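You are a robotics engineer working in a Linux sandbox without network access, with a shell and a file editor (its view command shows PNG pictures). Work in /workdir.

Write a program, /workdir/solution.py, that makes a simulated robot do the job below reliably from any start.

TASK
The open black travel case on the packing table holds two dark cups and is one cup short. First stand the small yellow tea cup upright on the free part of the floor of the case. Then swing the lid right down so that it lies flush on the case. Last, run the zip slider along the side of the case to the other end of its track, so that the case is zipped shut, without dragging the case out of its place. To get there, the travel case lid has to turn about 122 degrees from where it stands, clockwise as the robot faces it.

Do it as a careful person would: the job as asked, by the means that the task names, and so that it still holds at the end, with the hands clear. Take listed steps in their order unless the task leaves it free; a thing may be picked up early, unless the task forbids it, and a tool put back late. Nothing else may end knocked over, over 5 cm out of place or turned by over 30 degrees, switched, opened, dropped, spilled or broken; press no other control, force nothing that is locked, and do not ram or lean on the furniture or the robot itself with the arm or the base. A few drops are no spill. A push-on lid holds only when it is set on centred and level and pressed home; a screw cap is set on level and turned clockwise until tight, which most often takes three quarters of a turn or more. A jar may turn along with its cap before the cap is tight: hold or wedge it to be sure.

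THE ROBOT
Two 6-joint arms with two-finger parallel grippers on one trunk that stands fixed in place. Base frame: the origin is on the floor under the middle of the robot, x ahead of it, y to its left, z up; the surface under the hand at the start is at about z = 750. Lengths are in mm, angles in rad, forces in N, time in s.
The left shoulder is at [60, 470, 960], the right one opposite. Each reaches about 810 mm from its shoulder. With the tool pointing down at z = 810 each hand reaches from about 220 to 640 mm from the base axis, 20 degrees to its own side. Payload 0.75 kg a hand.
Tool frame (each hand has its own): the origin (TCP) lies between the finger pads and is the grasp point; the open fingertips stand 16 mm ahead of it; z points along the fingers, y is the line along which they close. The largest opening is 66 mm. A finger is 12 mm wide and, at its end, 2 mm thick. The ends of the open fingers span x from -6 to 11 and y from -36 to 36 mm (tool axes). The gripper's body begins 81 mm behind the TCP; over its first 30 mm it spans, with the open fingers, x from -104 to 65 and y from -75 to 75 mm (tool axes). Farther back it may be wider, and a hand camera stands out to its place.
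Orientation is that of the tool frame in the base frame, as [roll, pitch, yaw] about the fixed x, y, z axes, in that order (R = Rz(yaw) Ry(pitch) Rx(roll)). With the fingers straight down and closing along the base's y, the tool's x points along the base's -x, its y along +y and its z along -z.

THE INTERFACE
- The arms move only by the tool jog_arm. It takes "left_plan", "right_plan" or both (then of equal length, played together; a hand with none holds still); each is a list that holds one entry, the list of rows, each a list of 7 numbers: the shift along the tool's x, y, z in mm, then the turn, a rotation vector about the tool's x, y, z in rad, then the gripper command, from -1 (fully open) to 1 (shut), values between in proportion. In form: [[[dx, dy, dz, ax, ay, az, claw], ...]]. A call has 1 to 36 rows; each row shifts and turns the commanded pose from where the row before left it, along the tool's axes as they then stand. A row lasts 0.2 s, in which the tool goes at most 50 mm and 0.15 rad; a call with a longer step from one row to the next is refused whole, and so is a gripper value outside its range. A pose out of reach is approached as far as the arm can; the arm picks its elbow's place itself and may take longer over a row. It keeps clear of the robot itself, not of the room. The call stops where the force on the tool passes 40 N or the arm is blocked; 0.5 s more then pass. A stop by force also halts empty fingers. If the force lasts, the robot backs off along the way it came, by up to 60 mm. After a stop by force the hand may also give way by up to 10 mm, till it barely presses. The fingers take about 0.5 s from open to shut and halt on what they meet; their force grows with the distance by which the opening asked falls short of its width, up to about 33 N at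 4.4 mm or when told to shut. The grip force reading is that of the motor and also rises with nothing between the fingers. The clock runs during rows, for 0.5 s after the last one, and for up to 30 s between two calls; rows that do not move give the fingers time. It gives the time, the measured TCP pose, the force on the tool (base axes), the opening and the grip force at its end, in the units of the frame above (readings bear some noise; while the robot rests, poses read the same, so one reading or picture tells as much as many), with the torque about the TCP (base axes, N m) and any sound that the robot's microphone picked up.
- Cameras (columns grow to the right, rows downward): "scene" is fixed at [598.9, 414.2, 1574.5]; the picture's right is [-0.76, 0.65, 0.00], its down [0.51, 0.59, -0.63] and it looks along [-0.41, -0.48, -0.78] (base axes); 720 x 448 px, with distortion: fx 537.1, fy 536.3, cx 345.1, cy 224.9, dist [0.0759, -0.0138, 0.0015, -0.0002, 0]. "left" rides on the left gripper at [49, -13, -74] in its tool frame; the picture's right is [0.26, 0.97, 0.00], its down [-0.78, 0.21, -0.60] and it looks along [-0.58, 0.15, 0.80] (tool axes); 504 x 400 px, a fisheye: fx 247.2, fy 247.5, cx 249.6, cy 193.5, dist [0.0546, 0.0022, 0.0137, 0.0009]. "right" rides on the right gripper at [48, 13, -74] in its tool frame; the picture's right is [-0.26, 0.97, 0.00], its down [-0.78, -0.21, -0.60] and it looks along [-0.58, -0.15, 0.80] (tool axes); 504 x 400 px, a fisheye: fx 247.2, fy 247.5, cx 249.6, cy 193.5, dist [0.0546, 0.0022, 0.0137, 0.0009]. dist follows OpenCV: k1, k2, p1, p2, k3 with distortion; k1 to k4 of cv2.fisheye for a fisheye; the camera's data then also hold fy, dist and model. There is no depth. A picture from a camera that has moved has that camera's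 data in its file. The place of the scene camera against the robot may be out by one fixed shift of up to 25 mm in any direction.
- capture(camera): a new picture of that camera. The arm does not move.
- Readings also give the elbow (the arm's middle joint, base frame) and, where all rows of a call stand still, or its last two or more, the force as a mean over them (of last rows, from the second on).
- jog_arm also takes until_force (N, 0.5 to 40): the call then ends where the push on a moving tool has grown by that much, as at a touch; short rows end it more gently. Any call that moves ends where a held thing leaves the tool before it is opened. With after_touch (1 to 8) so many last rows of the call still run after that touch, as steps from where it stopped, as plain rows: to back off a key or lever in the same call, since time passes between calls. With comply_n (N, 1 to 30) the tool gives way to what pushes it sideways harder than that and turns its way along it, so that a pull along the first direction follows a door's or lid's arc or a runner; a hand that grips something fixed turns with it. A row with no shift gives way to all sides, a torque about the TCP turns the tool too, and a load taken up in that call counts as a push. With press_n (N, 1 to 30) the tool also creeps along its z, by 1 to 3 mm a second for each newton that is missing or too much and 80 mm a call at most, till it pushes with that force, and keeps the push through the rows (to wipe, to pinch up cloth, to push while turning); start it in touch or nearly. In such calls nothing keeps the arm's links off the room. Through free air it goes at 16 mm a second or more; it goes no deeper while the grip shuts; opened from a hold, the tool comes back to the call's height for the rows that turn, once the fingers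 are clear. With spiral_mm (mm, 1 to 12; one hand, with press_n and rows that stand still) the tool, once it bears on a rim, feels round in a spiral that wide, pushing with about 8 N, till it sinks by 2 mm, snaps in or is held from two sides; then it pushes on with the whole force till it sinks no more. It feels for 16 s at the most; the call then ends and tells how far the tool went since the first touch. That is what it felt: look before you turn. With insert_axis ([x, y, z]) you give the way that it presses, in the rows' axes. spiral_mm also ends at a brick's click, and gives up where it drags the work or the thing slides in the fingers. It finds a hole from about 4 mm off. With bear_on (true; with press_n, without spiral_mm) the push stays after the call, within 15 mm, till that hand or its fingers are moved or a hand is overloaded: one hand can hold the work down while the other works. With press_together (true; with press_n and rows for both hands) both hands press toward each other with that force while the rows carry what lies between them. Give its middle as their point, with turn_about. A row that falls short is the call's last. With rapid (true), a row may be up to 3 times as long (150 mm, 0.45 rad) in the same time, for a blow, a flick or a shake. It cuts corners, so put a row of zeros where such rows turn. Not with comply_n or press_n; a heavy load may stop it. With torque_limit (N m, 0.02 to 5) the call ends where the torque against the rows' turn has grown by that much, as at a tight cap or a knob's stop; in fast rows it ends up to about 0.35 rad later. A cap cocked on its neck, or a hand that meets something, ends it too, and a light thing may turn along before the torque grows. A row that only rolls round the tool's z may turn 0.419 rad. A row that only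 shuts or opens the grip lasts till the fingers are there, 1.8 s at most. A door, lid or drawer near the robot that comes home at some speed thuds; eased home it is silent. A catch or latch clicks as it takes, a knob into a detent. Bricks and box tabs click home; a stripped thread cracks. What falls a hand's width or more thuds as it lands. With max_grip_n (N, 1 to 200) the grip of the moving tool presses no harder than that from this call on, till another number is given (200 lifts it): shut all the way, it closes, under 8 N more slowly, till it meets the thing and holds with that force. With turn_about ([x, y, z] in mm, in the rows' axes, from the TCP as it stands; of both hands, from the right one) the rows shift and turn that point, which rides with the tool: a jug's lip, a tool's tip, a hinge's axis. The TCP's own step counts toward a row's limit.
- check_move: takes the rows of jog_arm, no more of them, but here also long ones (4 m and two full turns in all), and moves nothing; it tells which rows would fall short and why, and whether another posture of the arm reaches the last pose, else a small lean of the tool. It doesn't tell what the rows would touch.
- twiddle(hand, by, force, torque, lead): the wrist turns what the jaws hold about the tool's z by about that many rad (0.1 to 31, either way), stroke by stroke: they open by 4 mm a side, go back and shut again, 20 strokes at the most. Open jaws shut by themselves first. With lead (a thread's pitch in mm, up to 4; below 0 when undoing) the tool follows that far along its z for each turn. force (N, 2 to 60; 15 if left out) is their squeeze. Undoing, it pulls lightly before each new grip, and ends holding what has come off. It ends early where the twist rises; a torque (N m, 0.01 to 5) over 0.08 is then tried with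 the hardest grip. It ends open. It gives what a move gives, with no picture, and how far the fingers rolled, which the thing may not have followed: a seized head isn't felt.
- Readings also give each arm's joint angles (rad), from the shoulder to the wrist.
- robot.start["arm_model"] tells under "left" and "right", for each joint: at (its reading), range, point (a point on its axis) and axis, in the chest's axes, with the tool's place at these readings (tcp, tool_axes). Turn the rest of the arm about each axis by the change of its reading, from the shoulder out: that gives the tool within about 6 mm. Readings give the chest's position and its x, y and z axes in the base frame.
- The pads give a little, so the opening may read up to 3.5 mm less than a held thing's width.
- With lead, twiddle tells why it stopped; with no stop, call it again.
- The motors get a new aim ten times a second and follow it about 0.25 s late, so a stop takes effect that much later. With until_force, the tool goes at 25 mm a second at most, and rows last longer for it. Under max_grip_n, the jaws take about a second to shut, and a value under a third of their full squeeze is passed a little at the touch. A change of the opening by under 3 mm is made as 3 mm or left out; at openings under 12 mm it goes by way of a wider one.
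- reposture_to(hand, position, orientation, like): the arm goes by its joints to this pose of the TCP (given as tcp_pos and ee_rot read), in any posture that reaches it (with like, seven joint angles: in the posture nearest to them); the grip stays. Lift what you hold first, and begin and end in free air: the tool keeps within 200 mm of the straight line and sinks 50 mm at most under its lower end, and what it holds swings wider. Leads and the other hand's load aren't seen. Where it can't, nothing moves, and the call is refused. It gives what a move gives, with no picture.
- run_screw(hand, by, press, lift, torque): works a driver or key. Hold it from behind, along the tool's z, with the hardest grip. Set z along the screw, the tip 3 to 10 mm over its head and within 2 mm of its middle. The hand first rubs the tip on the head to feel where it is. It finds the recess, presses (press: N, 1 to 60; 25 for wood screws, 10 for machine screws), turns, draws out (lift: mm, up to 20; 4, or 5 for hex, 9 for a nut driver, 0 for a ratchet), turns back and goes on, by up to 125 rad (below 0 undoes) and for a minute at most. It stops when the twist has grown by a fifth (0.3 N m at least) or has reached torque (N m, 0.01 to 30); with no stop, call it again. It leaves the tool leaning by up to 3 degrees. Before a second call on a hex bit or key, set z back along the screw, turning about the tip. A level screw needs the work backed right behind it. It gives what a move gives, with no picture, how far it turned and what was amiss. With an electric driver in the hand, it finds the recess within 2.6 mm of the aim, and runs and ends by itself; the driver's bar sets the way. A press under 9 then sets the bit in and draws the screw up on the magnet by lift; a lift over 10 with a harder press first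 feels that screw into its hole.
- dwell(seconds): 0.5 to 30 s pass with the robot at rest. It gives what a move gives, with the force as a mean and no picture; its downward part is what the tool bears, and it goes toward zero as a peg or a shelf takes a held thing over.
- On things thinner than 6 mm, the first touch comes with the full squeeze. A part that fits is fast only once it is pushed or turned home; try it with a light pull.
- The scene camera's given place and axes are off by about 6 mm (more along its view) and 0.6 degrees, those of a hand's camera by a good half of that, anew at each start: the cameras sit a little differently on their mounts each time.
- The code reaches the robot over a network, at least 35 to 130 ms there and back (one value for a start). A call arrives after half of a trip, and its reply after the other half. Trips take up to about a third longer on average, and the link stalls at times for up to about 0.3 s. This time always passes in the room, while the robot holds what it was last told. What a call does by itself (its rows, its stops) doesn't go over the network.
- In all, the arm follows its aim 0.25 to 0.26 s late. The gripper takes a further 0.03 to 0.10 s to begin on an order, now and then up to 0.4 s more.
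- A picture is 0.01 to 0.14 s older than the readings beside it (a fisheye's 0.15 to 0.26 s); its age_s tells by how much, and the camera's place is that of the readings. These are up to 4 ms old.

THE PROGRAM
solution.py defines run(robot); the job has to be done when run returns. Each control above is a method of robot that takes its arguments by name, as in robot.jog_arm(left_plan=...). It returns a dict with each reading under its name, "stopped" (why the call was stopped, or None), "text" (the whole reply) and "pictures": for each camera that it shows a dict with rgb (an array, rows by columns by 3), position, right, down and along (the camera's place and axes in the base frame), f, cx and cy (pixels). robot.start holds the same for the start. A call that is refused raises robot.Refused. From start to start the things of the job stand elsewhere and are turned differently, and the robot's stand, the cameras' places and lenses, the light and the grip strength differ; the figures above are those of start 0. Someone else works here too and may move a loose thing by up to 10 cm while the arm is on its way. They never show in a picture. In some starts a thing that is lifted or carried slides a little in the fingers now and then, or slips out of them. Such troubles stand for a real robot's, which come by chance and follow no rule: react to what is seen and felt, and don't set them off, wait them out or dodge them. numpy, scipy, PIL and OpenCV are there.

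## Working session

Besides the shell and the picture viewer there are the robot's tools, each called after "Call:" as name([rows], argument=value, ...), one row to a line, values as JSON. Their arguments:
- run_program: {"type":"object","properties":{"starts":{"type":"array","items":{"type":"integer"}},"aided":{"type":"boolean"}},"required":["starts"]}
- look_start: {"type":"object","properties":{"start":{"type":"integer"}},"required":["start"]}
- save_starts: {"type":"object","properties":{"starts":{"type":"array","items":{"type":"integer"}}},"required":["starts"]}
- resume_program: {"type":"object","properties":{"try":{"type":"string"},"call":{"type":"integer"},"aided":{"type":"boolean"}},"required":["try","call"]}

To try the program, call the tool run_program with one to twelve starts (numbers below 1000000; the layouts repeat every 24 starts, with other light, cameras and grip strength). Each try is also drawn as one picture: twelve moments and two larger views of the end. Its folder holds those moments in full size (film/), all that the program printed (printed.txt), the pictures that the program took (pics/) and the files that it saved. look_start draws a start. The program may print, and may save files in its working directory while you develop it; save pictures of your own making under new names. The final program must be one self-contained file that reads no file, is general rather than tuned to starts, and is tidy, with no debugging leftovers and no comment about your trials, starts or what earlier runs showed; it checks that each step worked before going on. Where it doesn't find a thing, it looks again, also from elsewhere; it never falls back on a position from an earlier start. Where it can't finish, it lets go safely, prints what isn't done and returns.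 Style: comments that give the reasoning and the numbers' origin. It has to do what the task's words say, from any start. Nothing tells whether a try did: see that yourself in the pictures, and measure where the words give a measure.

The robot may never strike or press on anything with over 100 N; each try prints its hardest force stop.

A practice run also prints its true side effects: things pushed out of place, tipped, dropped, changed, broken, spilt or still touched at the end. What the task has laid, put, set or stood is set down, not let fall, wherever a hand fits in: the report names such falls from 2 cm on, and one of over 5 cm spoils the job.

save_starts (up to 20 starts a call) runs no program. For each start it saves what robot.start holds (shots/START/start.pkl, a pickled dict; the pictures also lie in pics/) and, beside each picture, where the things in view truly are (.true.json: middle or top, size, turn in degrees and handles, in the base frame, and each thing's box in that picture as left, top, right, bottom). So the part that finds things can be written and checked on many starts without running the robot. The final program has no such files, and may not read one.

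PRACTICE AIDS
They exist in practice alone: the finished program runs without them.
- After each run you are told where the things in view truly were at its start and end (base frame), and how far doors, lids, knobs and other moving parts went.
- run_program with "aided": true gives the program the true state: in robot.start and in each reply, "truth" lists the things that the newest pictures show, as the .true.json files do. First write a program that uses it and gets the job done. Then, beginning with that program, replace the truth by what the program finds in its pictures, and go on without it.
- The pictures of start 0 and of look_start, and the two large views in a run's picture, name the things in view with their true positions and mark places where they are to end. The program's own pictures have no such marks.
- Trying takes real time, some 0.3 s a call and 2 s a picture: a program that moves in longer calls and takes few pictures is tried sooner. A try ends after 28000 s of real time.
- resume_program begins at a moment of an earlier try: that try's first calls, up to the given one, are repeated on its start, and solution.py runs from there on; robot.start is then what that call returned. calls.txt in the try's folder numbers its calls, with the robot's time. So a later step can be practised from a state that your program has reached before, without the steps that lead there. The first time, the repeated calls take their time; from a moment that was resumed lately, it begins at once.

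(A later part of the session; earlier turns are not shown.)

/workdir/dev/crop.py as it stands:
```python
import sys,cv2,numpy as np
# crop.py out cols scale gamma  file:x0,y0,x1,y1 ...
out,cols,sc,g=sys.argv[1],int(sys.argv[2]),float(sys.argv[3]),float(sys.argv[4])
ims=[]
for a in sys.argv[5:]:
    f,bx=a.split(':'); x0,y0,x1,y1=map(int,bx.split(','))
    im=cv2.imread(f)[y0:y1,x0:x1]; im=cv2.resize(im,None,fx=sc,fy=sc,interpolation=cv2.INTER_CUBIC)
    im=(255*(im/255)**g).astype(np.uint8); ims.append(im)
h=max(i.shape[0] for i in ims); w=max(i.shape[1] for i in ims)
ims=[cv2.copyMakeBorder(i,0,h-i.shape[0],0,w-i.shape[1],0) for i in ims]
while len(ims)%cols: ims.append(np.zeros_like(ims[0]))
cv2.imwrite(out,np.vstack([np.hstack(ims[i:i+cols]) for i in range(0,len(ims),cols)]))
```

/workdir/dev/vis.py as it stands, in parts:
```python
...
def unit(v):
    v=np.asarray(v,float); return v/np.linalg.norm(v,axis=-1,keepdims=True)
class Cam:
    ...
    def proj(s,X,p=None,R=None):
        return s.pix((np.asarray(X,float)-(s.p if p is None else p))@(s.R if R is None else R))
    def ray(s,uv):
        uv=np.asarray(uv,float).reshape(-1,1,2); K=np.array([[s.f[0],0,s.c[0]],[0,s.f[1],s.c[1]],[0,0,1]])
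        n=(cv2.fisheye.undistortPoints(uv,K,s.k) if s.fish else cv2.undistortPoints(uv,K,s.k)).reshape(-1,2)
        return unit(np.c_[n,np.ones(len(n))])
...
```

View /workdir/pics/o.png

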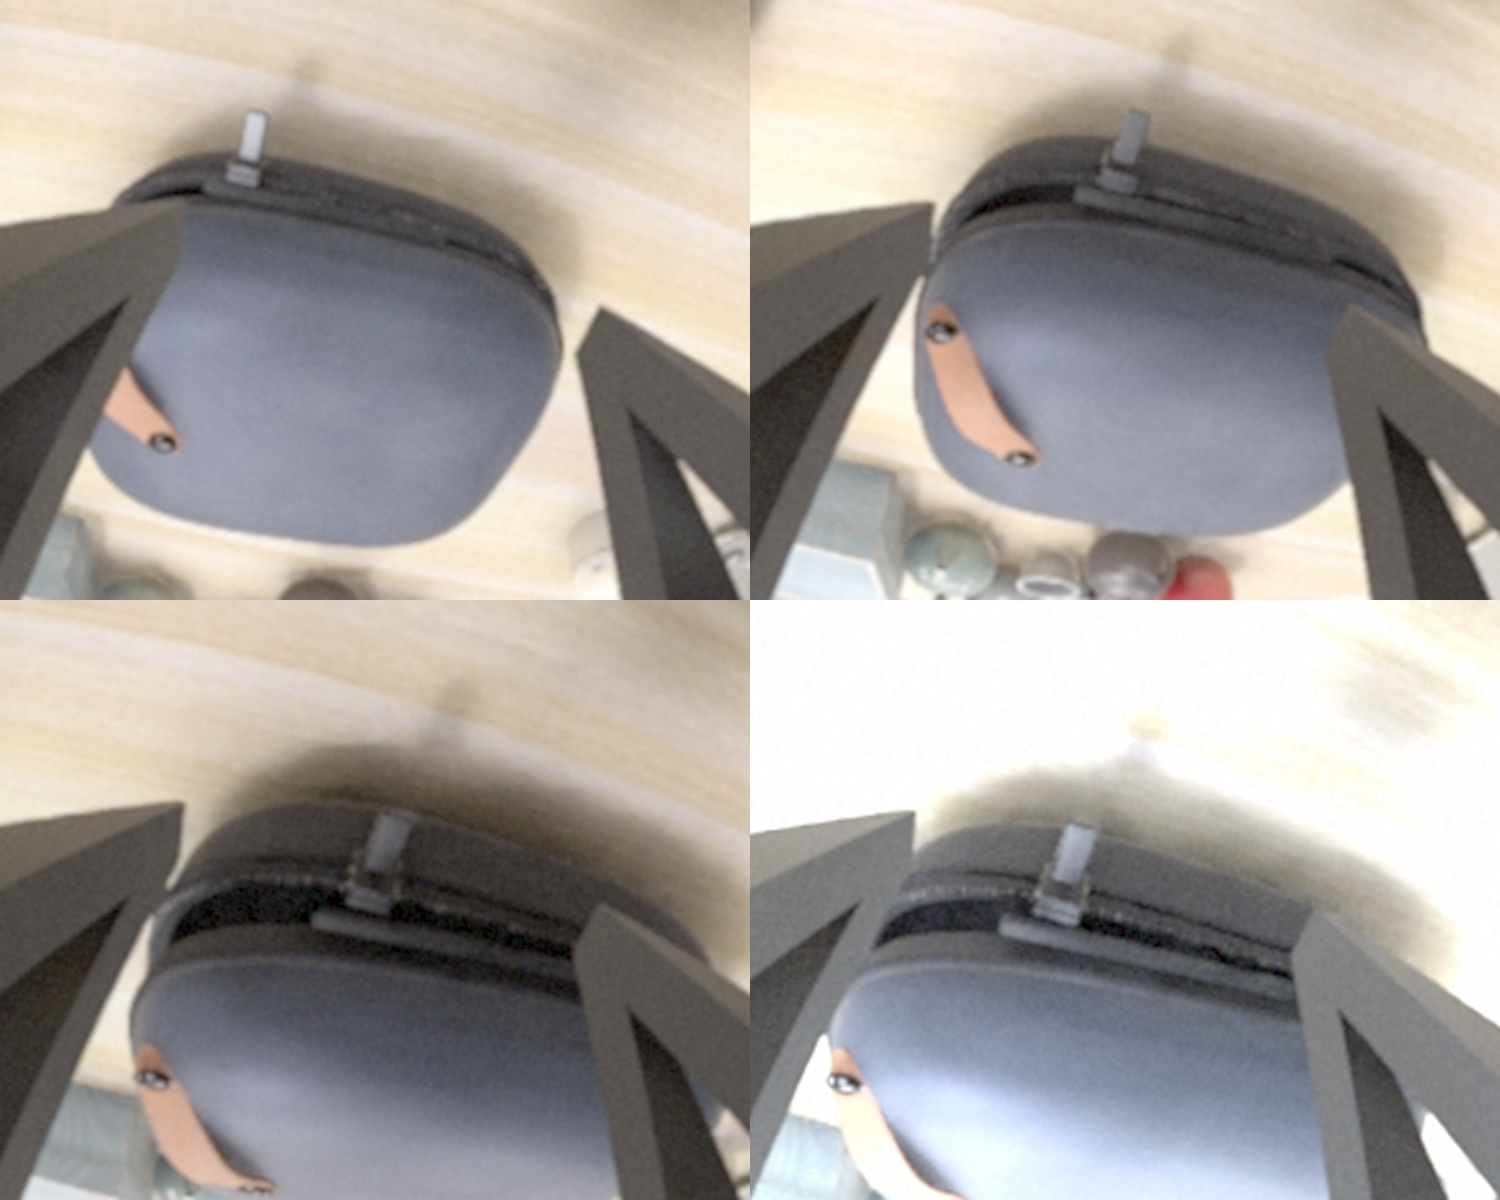

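```bash
cd /workdir; P=runs/005_start1/pics; python3 dev/crop.py pics/o.png 3 1.3 .7 $P/009_right.png:0,0,504,400 $P/014_right.png:0,0,504,400 $P/018_right.png:0,0,504,400 $P/023_right.png:0,0,504,400 $P/027_right.png:0,0,504,400 $P/032_right.png:0,0,504,400 $P/041_right.png:0,0,504,400 $P/045_right.png:0,0,504,400 $P/049_right.png:0,0,504,400; python3 - <<'E'
import sys; sys.path.insert(0,'dev')
from vis import *
np.set_printoptions(precision=3,suppress=True,linewidth=200)
for f in sorted(glob.glob('runs/005_start1/snap*right.pkl')):
    d=pickle.load(open(f,'rb')); h='right'
    cam=Cam(d['pictures'][h]); R=Rot.from_euler('xyz',d[h+'_ee_rot']).as_matrix(); p=np.array(d[h+'_tcp_pos'])
    print(f[-20:],d[h+'_opening'],R.T@(cam.p-p),R.T@cam.R[:,2],R.T@cam.R[:,0])
E
```

```text
1/snap_02_fright.pkl 66.0 [ 49.554  12.8   -74.291] [-0.576 -0.152  0.804] [-0.256  0.967 -0.001]
1/snap_04_fright.pkl 59.0 [ 49.488  13.048 -74.231] [-0.576 -0.152  0.803] [-0.256  0.967 -0.001]
1/snap_06_fright.pkl 50.0 [ 49.64   13.107 -74.041] [-0.576 -0.153  0.803] [-0.257  0.966  0.   ]
1/snap_08_fright.pkl 33.0 [ 49.353  12.983 -74.274] [-0.576 -0.152  0.803] [-0.257  0.967 -0.001]
1/snap_10_fright.pkl 17.0 [ 49.753  12.922 -74.155] [-0.577 -0.153  0.802] [-0.257  0.966  0.   ]
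1/snap_12_fright.pkl 0.0 [ 49.874  12.938 -74.316] [-0.576 -0.152  0.803] [-0.256  0.967  0.   ]
t1/snap_14_right.pkl 66.0 [ 49.333  13.685 -74.118] [-0.576 -0.152  0.803] [-0.257  0.966 -0.001]
t1/snap_16_right.pkl 66.0 [ 49.246  13.114 -74.338] [-0.577 -0.153  0.803] [-0.257  0.966 -0.001]
t1/snap_18_right.pkl 66.0 [ 49.24   13.981 -73.827] [-0.577 -0.154  0.802] [-0.257  0.966  0.   ]
t1/snap_20_right.pkl 66.0 [ 49.376  13.25  -74.226] [-0.577 -0.151  0.803] [-0.256  0.967 -0.002]
t1/snap_21_right.pkl 66.0 [ 49.215  13.823 -74.127] [-0.576 -0.153  0.803] [-0.257  0.966 -0.   ]
t1/snap_22_right.pkl 66.0 [ 49.009  13.456 -74.016] [-0.576 -0.153  0.803] [-0.257  0.966  0.   ]
t1/snap_23_right.pkl 66.0 [ 49.232  13.408 -74.141] [-0.576 -0.152  0.803] [-0.256  0.967 -0.   ]
t1/snap_24_right.pkl 66.0 [ 49.317  13.856 -73.876] [-0.577 -0.152  0.803] [-0.257  0.966 -0.001]
t1/snap_25_right.pkl 66.0 [ 49.57   13.638 -74.003] [-0.577 -0.152  0.803] [-0.257  0.966 -0.001]
t1/snap_42_right.pkl 66.0 [ 49.569  13.633 -74.076] [-0.578 -0.152  0.802] [-0.255  0.967 -0.001]
t1/snap_43_right.pkl 66.0 [ 49.3    13.7   -74.468] [-0.577 -0.152  0.802] [-0.257  0.967 -0.001]
t1/snap_50_right.pkl 66.0 [ 49.417  13.677 -73.992] [-0.576 -0.152  0.803] [-0.257  0.966 -0.001]
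```

View /workdir/pics/o.png

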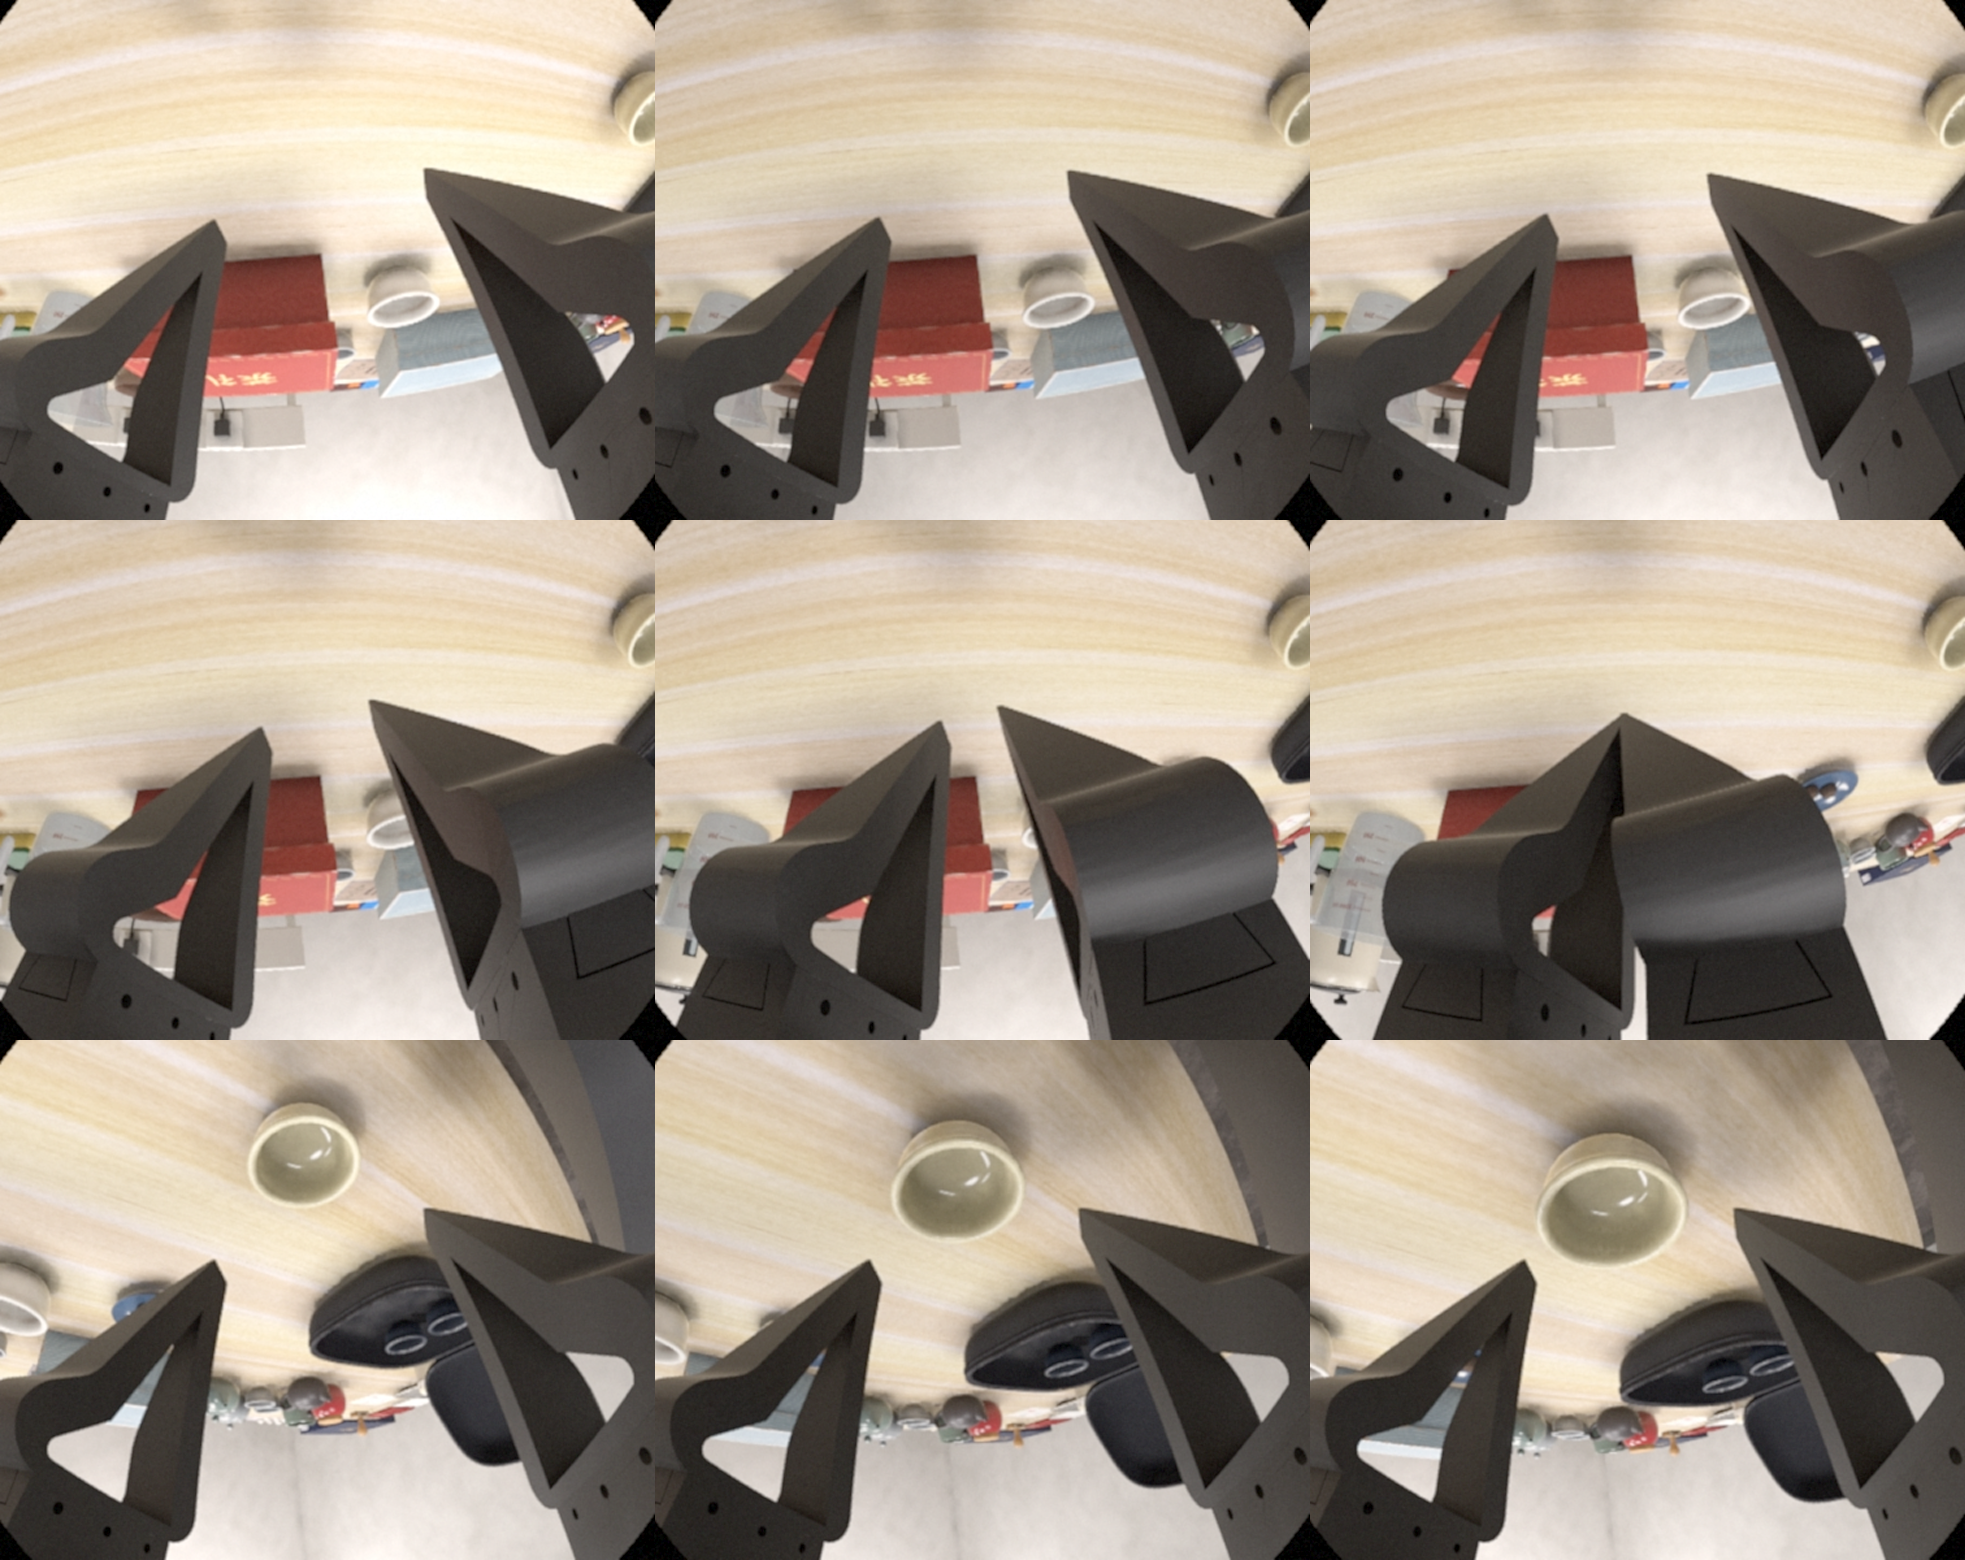

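```bash
cd /workdir; cat >> dev/vis.py <<'E'
def sample(img,uv):
    return map_coordinates(img,[uv[...,1],uv[...,0]],order=1,mode='nearest')
def find_edges(gray,uv,nrm,L):
    """dark -> light step along nrm"""
    t=np.arange(-L-3,L+3.01,.5)
    P=sample(gray,uv[:,None]+t[None,:,None]*nrm[:,None])
    lo,hi=P[:,2:-10],P[:,10:-2]   # -2,+2 px
    tt=t[6:-6]
    sc=np.log((hi+15)/(lo+15))
    i=np.argmax(sc*(1-.3*(tt/(L+1))**2),1); r=np.arange(len(uv))
    strength=sc[r,i]
    # half-way crossing around it
    g=np.maximum(np.diff(P,axis=1),0); tm=(t[1:]+t[:-1])/2
    c=tt[i]
    for _ in range(2):
        w=g**2*np.exp(-.5*((tm[None]-c[:,None])/1.8)**2); c=(w*tm).sum(1)/(w.sum(1)+1e-9)
    return c,strength
def toolpose(d,h):
    return np.array(d[h+'_tcp_pos'],float),Rot.from_euler('xyz',d[h+'_ee_rot']).as_matrix()
E
cat > dev/fing.py <<'E'
import sys; sys.path.insert(0,'dev')
from vis import *
from scipy.sparse import lil_matrix
np.set_printoptions(precision=2,suppress=True,linewidth=200)
obs=[]; groups={}
def add(key,d,h):
    cam=Cam(d['pictures'][h]); p,R=toolpose(d,h)
    if key not in groups: groups[key]=(len(groups),R.T@(cam.p-p),R.T@cam.R)
    obs.append((groups[key][0],cam,d[h+'_opening']))
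for s in range(24):
    d=pickle.load(open(f'shots/{s}/start.pkl','rb'))
    for h in ['left','right']: add((s,h),d,h)
for s in [1,4,10]:
    for h in ['left','right']:
        for f in sorted(glob.glob(f'runs/005_start{s}/snap*_f{h}.pkl'))[:4]: add((s,h),pickle.load(open(f,'rb')),h)
G=list(groups.values())
# initial triangulation
cam=obs[0][1]; _,p0,R0=G[0]
def hit(uv,y):
    r=R0@cam.ray(np.array(uv,float))[0]; return p0+r*(y-p0[1])/r[1]
for uv,y in [((167,124),-33),((332,163),33),((165,143),-33),((324,181),33),((79,347),-33),((355,377),33)]: print(hit(uv,y))
def segs(m,op,s):
    T1=np.array([m[0],0,m[1]]); T2=np.array([m[2],0,m[3]]); I=np.array([m[4],0,-50]); B0=np.array([m[5],m[6],15]); B=np.array([m[7],m[8],-15])
    out=[]
    for a,b,n,lo,hi in [(B,B0,10,0,.95),(T1,T2,4,.25,.75),(T2,I,12,.05,1)]:
        t=np.linspace(lo,hi,n)[:,None]; X=a+(b-a)*t; D=np.tile(unit(b-a),(n,1))
        out.append(np.c_[X,D])
    o=np.vstack(out); o[:,1]+=op/2; o[:,[1,4]]*=s
    return o
def model(m,op):
    return np.vstack([segs(m,op,1),segs(m,op,-1)])
sg=np.r_[np.ones(26),-np.ones(26)]
def campose(g,x): return G[g][1]+x[:3],Rot.from_rotvec(x[3:]).as_matrix()@G[g][2]
m=np.array([8,16,-3,16,-12,8,2,17,14.]); X=np.zeros((len(G),6))
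for it,L in enumerate([16,12,8,5,3,3]):
    E=[]
    for g,cam,op in obs:
        p,R=campose(g,X[g]); M=model(m,op); uv=cam.proj(M[:,:3],p,R); t=unit(cam.proj(M[:,:3]+M[:,3:],p,R)-uv)
        n=np.c_[-t[:,1],t[:,0]]*sg[:,None]
        c,st=find_edges(cam.gray,uv,n,L); ok=(st>.6)&(uv[:,0]>5)&(uv[:,0]<498)&(uv[:,1]<394)
        E.append((uv+c[:,None]*n,n,ok))
    def res(z):
        m=z[:9]; X=z[9:].reshape(-1,6); r=[]
        for (g,cam,op),(e,n,ok) in zip(obs,E):
            p,R=campose(g,X[g]); r.append(((cam.proj(model(m,op)[:,:3],p,R)-e)*n).sum(1)*ok/(.4+L/15))
        return np.r_[np.concatenate(r),(X/[3,3,3,.006,.006,.006]).ravel()*.7]
    S=lil_matrix((52*len(obs)+X.size,9+X.size)); S[:52*len(obs),:9]=1
    for i,(g,_,_) in enumerate(obs): S[52*i:52*i+52,9+6*g:15+6*g]=1
    for i in range(X.size): S[52*len(obs)+i,9+i]=1
    r=least_squares(res,np.r_[m,X.ravel()],jac_sparsity=S,loss='soft_l1',x_scale=np.r_[np.ones(9),np.tile([1,1,1,.005,.005,.005],len(G))],max_nfev=25)
    m=r.x[:9]; X=r.x[9:].reshape(-1,6); f=r.fun[:52*len(obs)]
    print(L,m,np.mean([e[2].mean() for e in E]),np.median(np.abs(f[f!=0]))*(.4+L/15))
print(X.mean(0)*[1,1,1,57,57,57],X.std(0)*[1,1,1,57,57,57]); print(X[:10]*[1,1,1,57,57,57])
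for k in (0,1):
    A=np.array([campose(g,X[g])[0] for g in range(k,48,2)]); print(A.mean(0),A.std(0), np.array([G[g][1] for g in range(k,48,2)]).mean(0))
ims=[]
for i in [0,1,5,48,51,55]:
    g,cam,op=obs[i]; im=cam.rgb[:,:,::-1].copy(); im=cv2.resize(im,None,fx=1.3,fy=1.3)
    for u in cam.proj(model(m,op)[:,:3],*campose(g,X[g])): cv2.circle(im,tuple(np.round((u+.5)*1.3-.5).astype(int)),1,(0,0,255),-1)
    ims.append(im)
cv2.imwrite('pics/o.png',np.vstack([np.hstack(ims[:3]),np.hstack(ims[3:])]))
E
time python3 dev/fing.py
```

```text
[ 13.56 -33.     6.23]
[11.37 33.   12.31]
[  5.98 -33.     6.14]
[ 2.64 33.   11.47]
[ -4.04 -33.   -62.67]
[-11.36  33.   -61.39]
16 [ 22.37  21.27  -1.17  20.79 -13.05  10.16   6.12  18.49   6.71] 0.7665598290598291 0.49240314500700955
12 [ 58.22  17.73  -0.97  19.96 -12.51   9.42   4.68  17.62   9.04] 0.7190170940170941 0.3621798618475489
8 [ 60.57  16.07  -0.61  22.56 -12.56   9.05   3.92  16.85  10.75] 0.6511752136752137 0.24899840175521837
5 [ 61.61   9.56   0.28  27.75 -12.64   9.03   4.15  16.77  11.57] 0.6215277777777778 0.1982819398840874
3 [ 65.72  21.31  -0.75  21.94 -12.71   8.85   4.16  16.55  11.94] 0.5945512820512822 0.177330458183931
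3 [ 65.38  22.56  -1.1   19.75 -12.68   8.84   4.58  16.68  11.69] 0.6121794871794872 0.16842200495447684
[-0.14  0.87  0.26 -0.    0.01  0.53] [3.05 3.38 3.86 1.63 0.39 2.29]
[[-2.8   4.17  7.45  1.15 -0.39  1.21]
 [-0.71 -5.78  1.54 -1.32 -0.21 -0.14]
 [-4.21  4.34  8.06  2.23 -0.23  1.01]
 [-0.79 -3.15  5.5  -2.23  0.14 -1.28]
 [-2.    2.35  7.06  1.82 -0.59  0.77]
 [ 0.73 -1.21 -4.77 -1.65 -0.06  0.38]
 [-1.53  4.12  5.83  1.15 -0.14  0.19]
 [-2.94 -0.78  3.82 -1.43 -0.21  2.65]
 [ 5.31  2.93 -5.82  1.66  0.53  1.34]
 [ 4.66 -2.53 -4.66 -2.12  0.93 -0.98]]
[ 48.59 -10.59 -73.2 ] [2.5  2.6  3.75] [ 48.24 -12.76 -74.44]
[ 47.79  12.37 -74.54] [2.56 3.58 3.56] [ 48.41  12.78 -73.81]
real	0m27.140s
user	0m27.094s
sys	0m0.204s
```

View /workdir/pics/o.png

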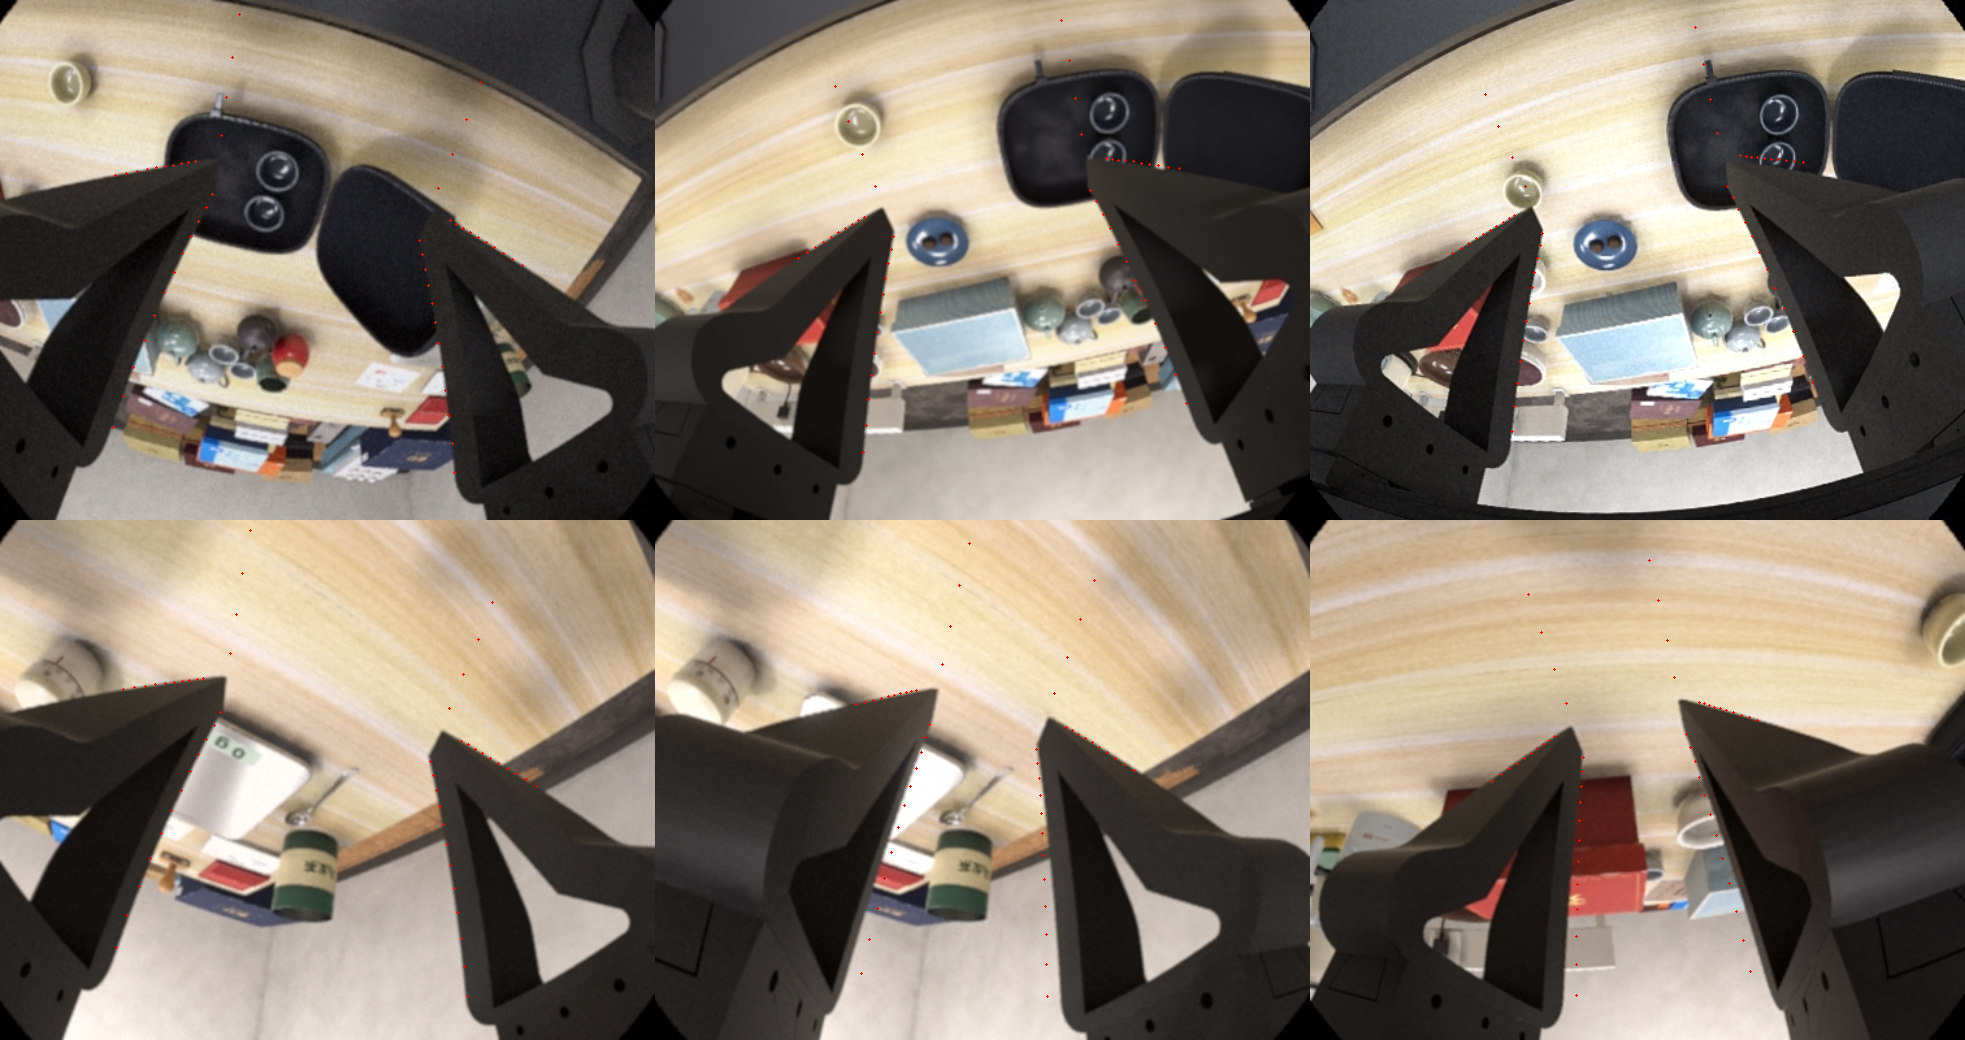

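```bash
cd /workdir; python3 - <<'E'
s=open('dev/fing.py').read()
s=s.replace("T1=np.array([m[0],0,m[1]]); T2=np.array([m[2],0,m[3]]); I=np.array([m[4],0,-50])","T1=np.array([m[0],0,m[1]]); T2=np.array([m[2],0,m[1]]); I=np.array([m[4],m[3],-45])")
s=s.replace("B0=np.array([m[5],m[6],15])","B0=np.array([m[0],m[6],m[1]])").replace("m=np.array([8,16,-3,16,-12,8,2,17,14.])","m=np.array([9,16,-1,4,-12,8,1.5,17,12.])")
s=s.replace("return np.r_[np.concatenate(r),(X/[3,3,3,.006,.006,.006]).ravel()*.7]","return np.r_[np.concatenate(r),(X/[3,3,3,.004,.004,.004]).ravel(),(m-[9,16,-1,4,-12,8,1.5,17,12.])*L/6]")
s=s.replace("S=lil_matrix((52*len(obs)+X.size,9+X.size));","S=lil_matrix((52*len(obs)+X.size+9,9+X.size)); S[-9:,:9]=1;")
s=s.replace("[16,12,8,5,3,3]","[16,12,8,5,3,3,3]")
s=s.replace("loss='soft_l1'","loss=rho")
s=s.replace("m=np.array([9,","""def rho(z):
    n=52*len(obs); out=np.array([z,np.ones_like(z),np.zeros_like(z)]); t=1+z[:n]; out[:,:n]=[np.log(t),1/t,-1/t**2]; return out
m=np.array([9,""")
open('dev/fing.py','w').write(s)
E
time python3 dev/fing.py
```

```text
[ 13.56 -33.     6.23]
[11.37 33.   12.31]
[  5.98 -33.     6.14]
[ 2.64 33.   11.47]
[ -4.04 -33.   -62.67]
[-11.36  33.   -61.39]
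16 [  8.64  16.06  -1.7    2.76 -14.5    8.     1.31  15.95  11.63] 0.7366452991452992 1.67423053206164
12 [  9.07  15.74  -1.47   3.19 -16.58   8.     1.06  16.05  11.4 ] 0.7288995726495728 1.0738994400027333
8 [  8.97  16.16  -1.24   3.79 -18.27   8.     1.05  16.02  11.82] 0.6979166666666666 0.676006930393761
5 [  8.93  16.14  -1.21   4.31 -19.51   8.     1.03  15.92  12.12] 0.657051282051282 0.48071451861715625
3 [  8.96  16.12  -1.08   4.62 -20.22   8.     1.07  15.97  12.08] 0.6153846153846154 0.3318812237564346
3 [  8.98  16.04  -1.1    4.87 -20.77   8.     1.15  15.89  12.29] 0.6199252136752137 0.28765323559858463
3 [  8.97  16.06  -1.06   5.05 -21.13   8.     1.17  15.85  12.41] 0.6220619658119657 0.26784642389761787
[ 0.41 -0.05 -0.    0.01  0.02 -0.02] [1.59 1.29 1.07 0.15 0.1  0.14]
[[-1.49  0.14 -0.19 -0.02 -0.1   0.07]
 [-0.19 -2.46 -0.85  0.26 -0.07  0.19]
 [-4.23  0.72  4.18  0.34  0.18  0.08]
 [-0.91  1.02  3.15 -0.43  0.17 -0.02]
 [-1.18 -0.3   0.42 -0.01 -0.06  0.13]
 [-0.33 -0.61 -1.02  0.11 -0.1  -0.03]
 [ 0.04  0.74  0.09  0.02  0.01 -0.11]
 [ 0.33  0.05  0.56 -0.12  0.01  0.06]
 [ 4.11 -1.69 -2.51  0.13  0.01 -0.16]
 [ 3.51 -0.36  0.06  0.12  0.19 -0.3 ]]
[ 48.67 -12.85 -74.35] [1.46 1.36 1.01] [ 48.24 -12.76 -74.44]
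[ 48.8   12.77 -73.9 ] [1.21 1.25 1.05] [ 48.41  12.78 -73.81]
real	0m34.621s
user	0m34.709s
sys	0m0.056s
```

View /workdir/pics/o.png

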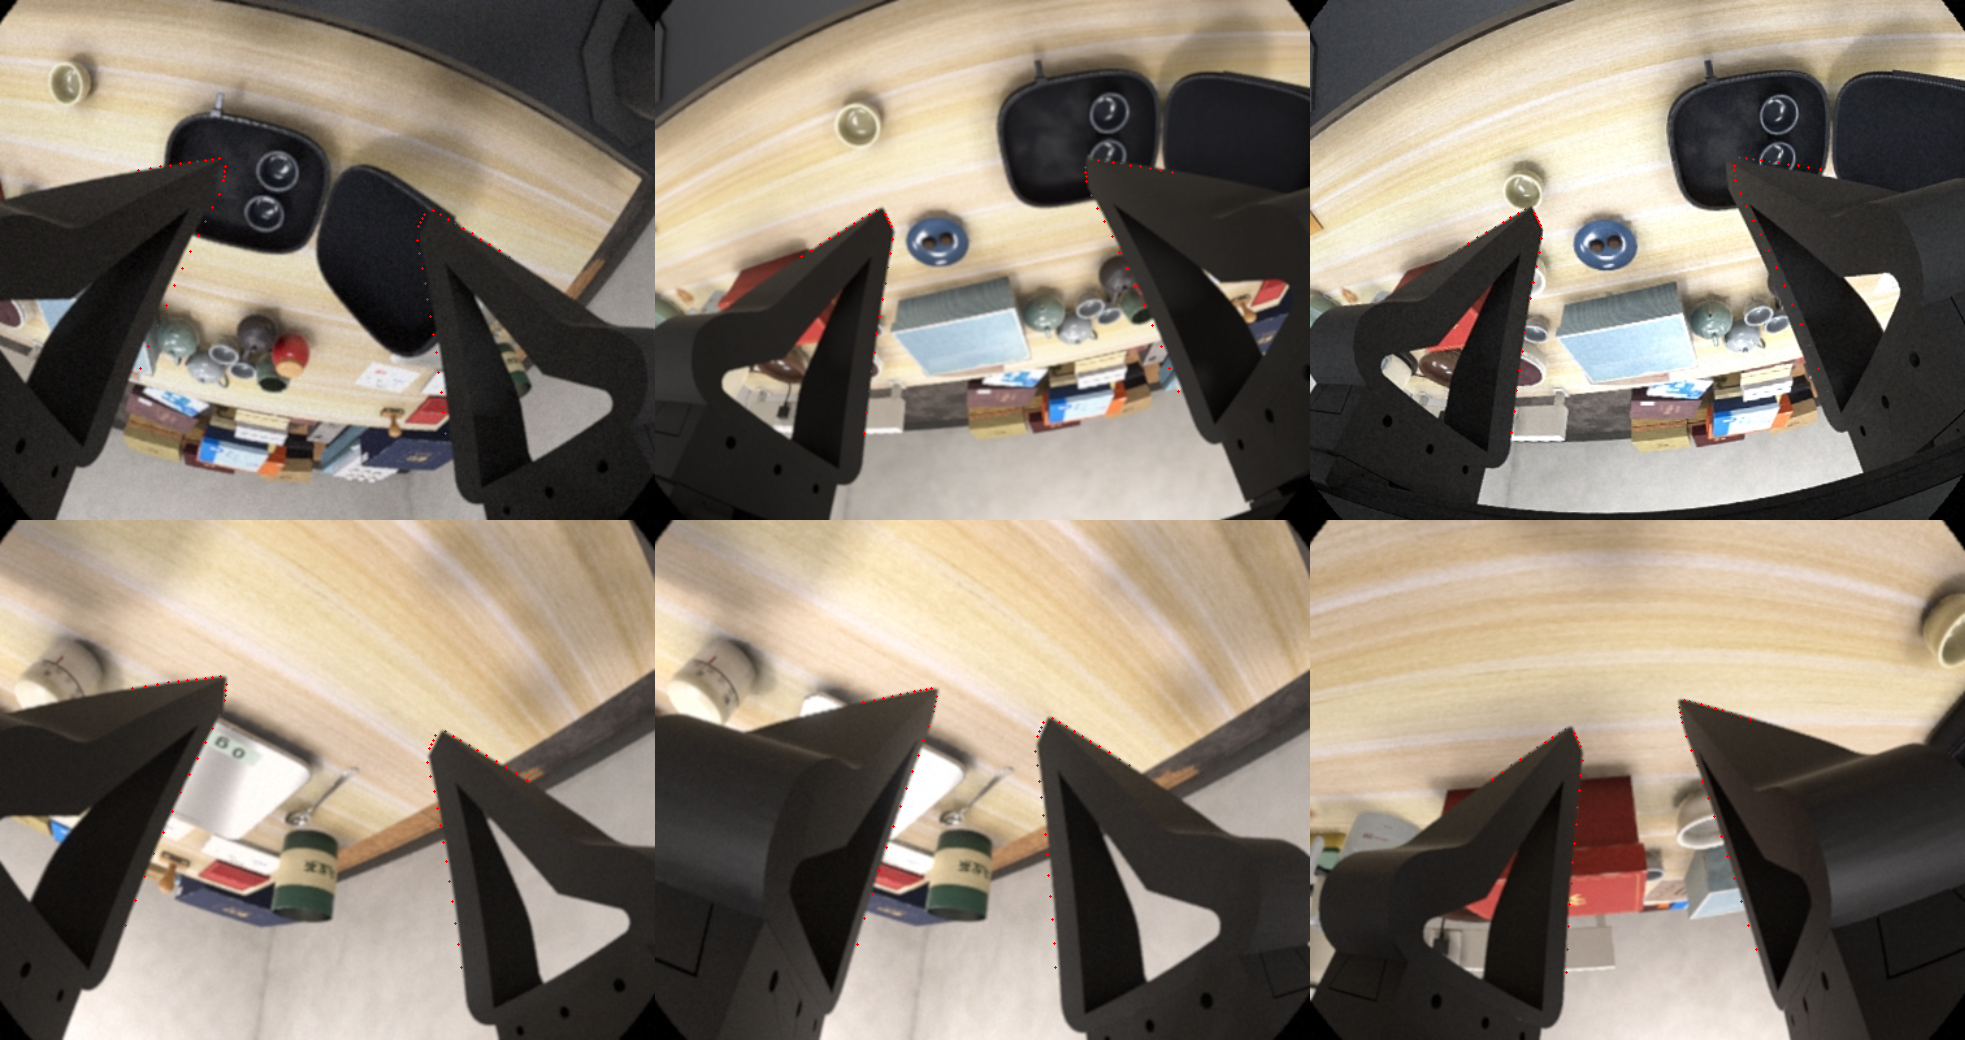

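```bash
cd /workdir; cat >> dev/vis.py <<'E'
def bundle(resfun,nobs,gidx,m,X,m0,ms,xs,iters=4,dm=1e-3):
    """resfun(i,m,x)->residuals (unit sigma); Cauchy IRLS Gauss-Newton"""
    nm=len(m); k=X.shape[1]; xs=np.broadcast_to(xs,X.shape)
    for _ in range(iters):
        N=nm+X.size; H=np.zeros((N,N)); g=np.zeros(N); allr=[]
        for i in range(nobs):
            x=X[gidx[i]]; r=resfun(i,m,x); allr.append(r)
            J=[(resfun(i,m+np.eye(nm)[j]*dm,x)-r)/dm if ms[j]>1e-6 else r*0 for j in range(nm)]+[(resfun(i,m,x+np.eye(k)[j]*1e-5)-r)/1e-5 for j in range(k)]
            J=np.array(J).T; w=1/(1+r**2/2); ix=np.r_[np.arange(nm),nm+k*gidx[i]+np.arange(k)]
            H[np.ix_(ix,ix)]+=J.T@(w[:,None]*J); g[ix]+=J.T@(w*r)
        pw=1/np.r_[ms,xs.ravel()]**2; H+=np.diag(pw); g+=pw*np.r_[m-m0,X.ravel()]
        d=-np.linalg.solve(H,g); m=m+d[:nm]; X=X+d[nm:].reshape(X.shape)
    return m,X,allr
E
python3 - <<'E'
s=open('dev/fing.py').read()
a=s.index("    def res(z):"); b=s.index("print(X.mean(0)")
s=s[:a]+'''    def res(i,m,x):
        g,cam,op=obs[i]; e,n,ok=E[i]; p,R=campose(g,x)
        return ((cam.proj(model(m,op)[:,:3],p,R)-e)*n).sum(1)*ok/(.2+L/8)
    m,X,rr=bundle(res,len(obs),[o[0] for o in obs],m,X,np.array([9,16,-1,4,-16,8,1.5,17,12.]),np.array([2,1,2,3,5,1,2,5,5.]),np.array([3,3,3,.005,.005,.005]))
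    f=np.concatenate(rr)
    print(L,m,np.mean([e[2].mean() for e in E]),np.median(np.abs(f[f!=0]))*(.2+L/8))
'''+s[b:]
s=s.replace("[16,12,8,5,3,3,3]","[16,16,12,8,5,3,3]")
open('dev/fing.py','w').write(s)
E
time python3 dev/fing.py
```

```text
[ 13.56 -33.     6.23]
[11.37 33.   12.31]
[  5.98 -33.     6.14]
[ 2.64 33.   11.47]
[ -4.04 -33.   -62.67]
[-11.36  33.   -61.39]
16 [  8.23  16.67  -1.15   7.02 -24.1    8.     2.54  14.79  15.91] 0.7366452991452992 0.4660510278202936
16 [  7.85  16.86  -1.62   6.66 -24.92   8.     2.98  14.36  16.26] 0.7823183760683761 0.23000557065898194
12 [  7.85  16.73  -1.68   6.4  -24.44   8.     2.9   14.39  16.05] 0.7628205128205128 0.169754935057895
8 [  7.91  16.67  -1.68   6.21 -24.05   8.     2.66  14.44  15.92] 0.733707264957265 0.11690114747768393
5 [  7.96  16.6   -1.67   6.11 -23.88   8.     2.46  14.45  15.78] 0.7158119658119657 0.09269910486694014
3 [  7.99  16.57  -1.67   6.12 -23.89   8.     2.34  14.44  15.77] 0.704594017094017 0.08129464939192736
3 [  7.98  16.55  -1.66   6.11 -23.86   8.     2.39  14.44  15.75] 0.7064636752136751 0.0813613450453802
[ 0.16  0.23 -0.14 -0.02  0.   -0.01] [3.55 2.25 3.87 0.17 0.12 0.17]
[[-3.91  0.91  6.03 -0.15 -0.05  0.39]
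 [-1.21 -3.44  0.33  0.07 -0.01 -0.09]
 [-5.32 -0.    6.57  0.1   0.07 -0.06]
 [-1.06  1.57  4.32 -0.05 -0.17 -0.04]
 [-3.41 -1.58  5.63 -0.07 -0.05 -0.12]
 [ 0.7   1.59 -5.23  0.14  0.    0.01]
 [-2.24  1.44  4.15  0.05 -0.   -0.38]
 [-2.25 -1.56  5.22 -0.15  0.01  0.21]
 [ 5.72 -1.94 -7.93 -0.38  0.03  0.2 ]
 [ 5.04  2.77 -6.26  0.12  0.32  0.25]]
[ 48.53 -13.02 -74.27] [3.05 1.97 4.25] [ 48.24 -12.76 -74.44]
[ 48.43  13.5  -74.26] [2.96 2.26 3.25] [ 48.41  12.78 -73.81]
real	0m7.103s
user	0m6.998s
sys	0m0.158s
```

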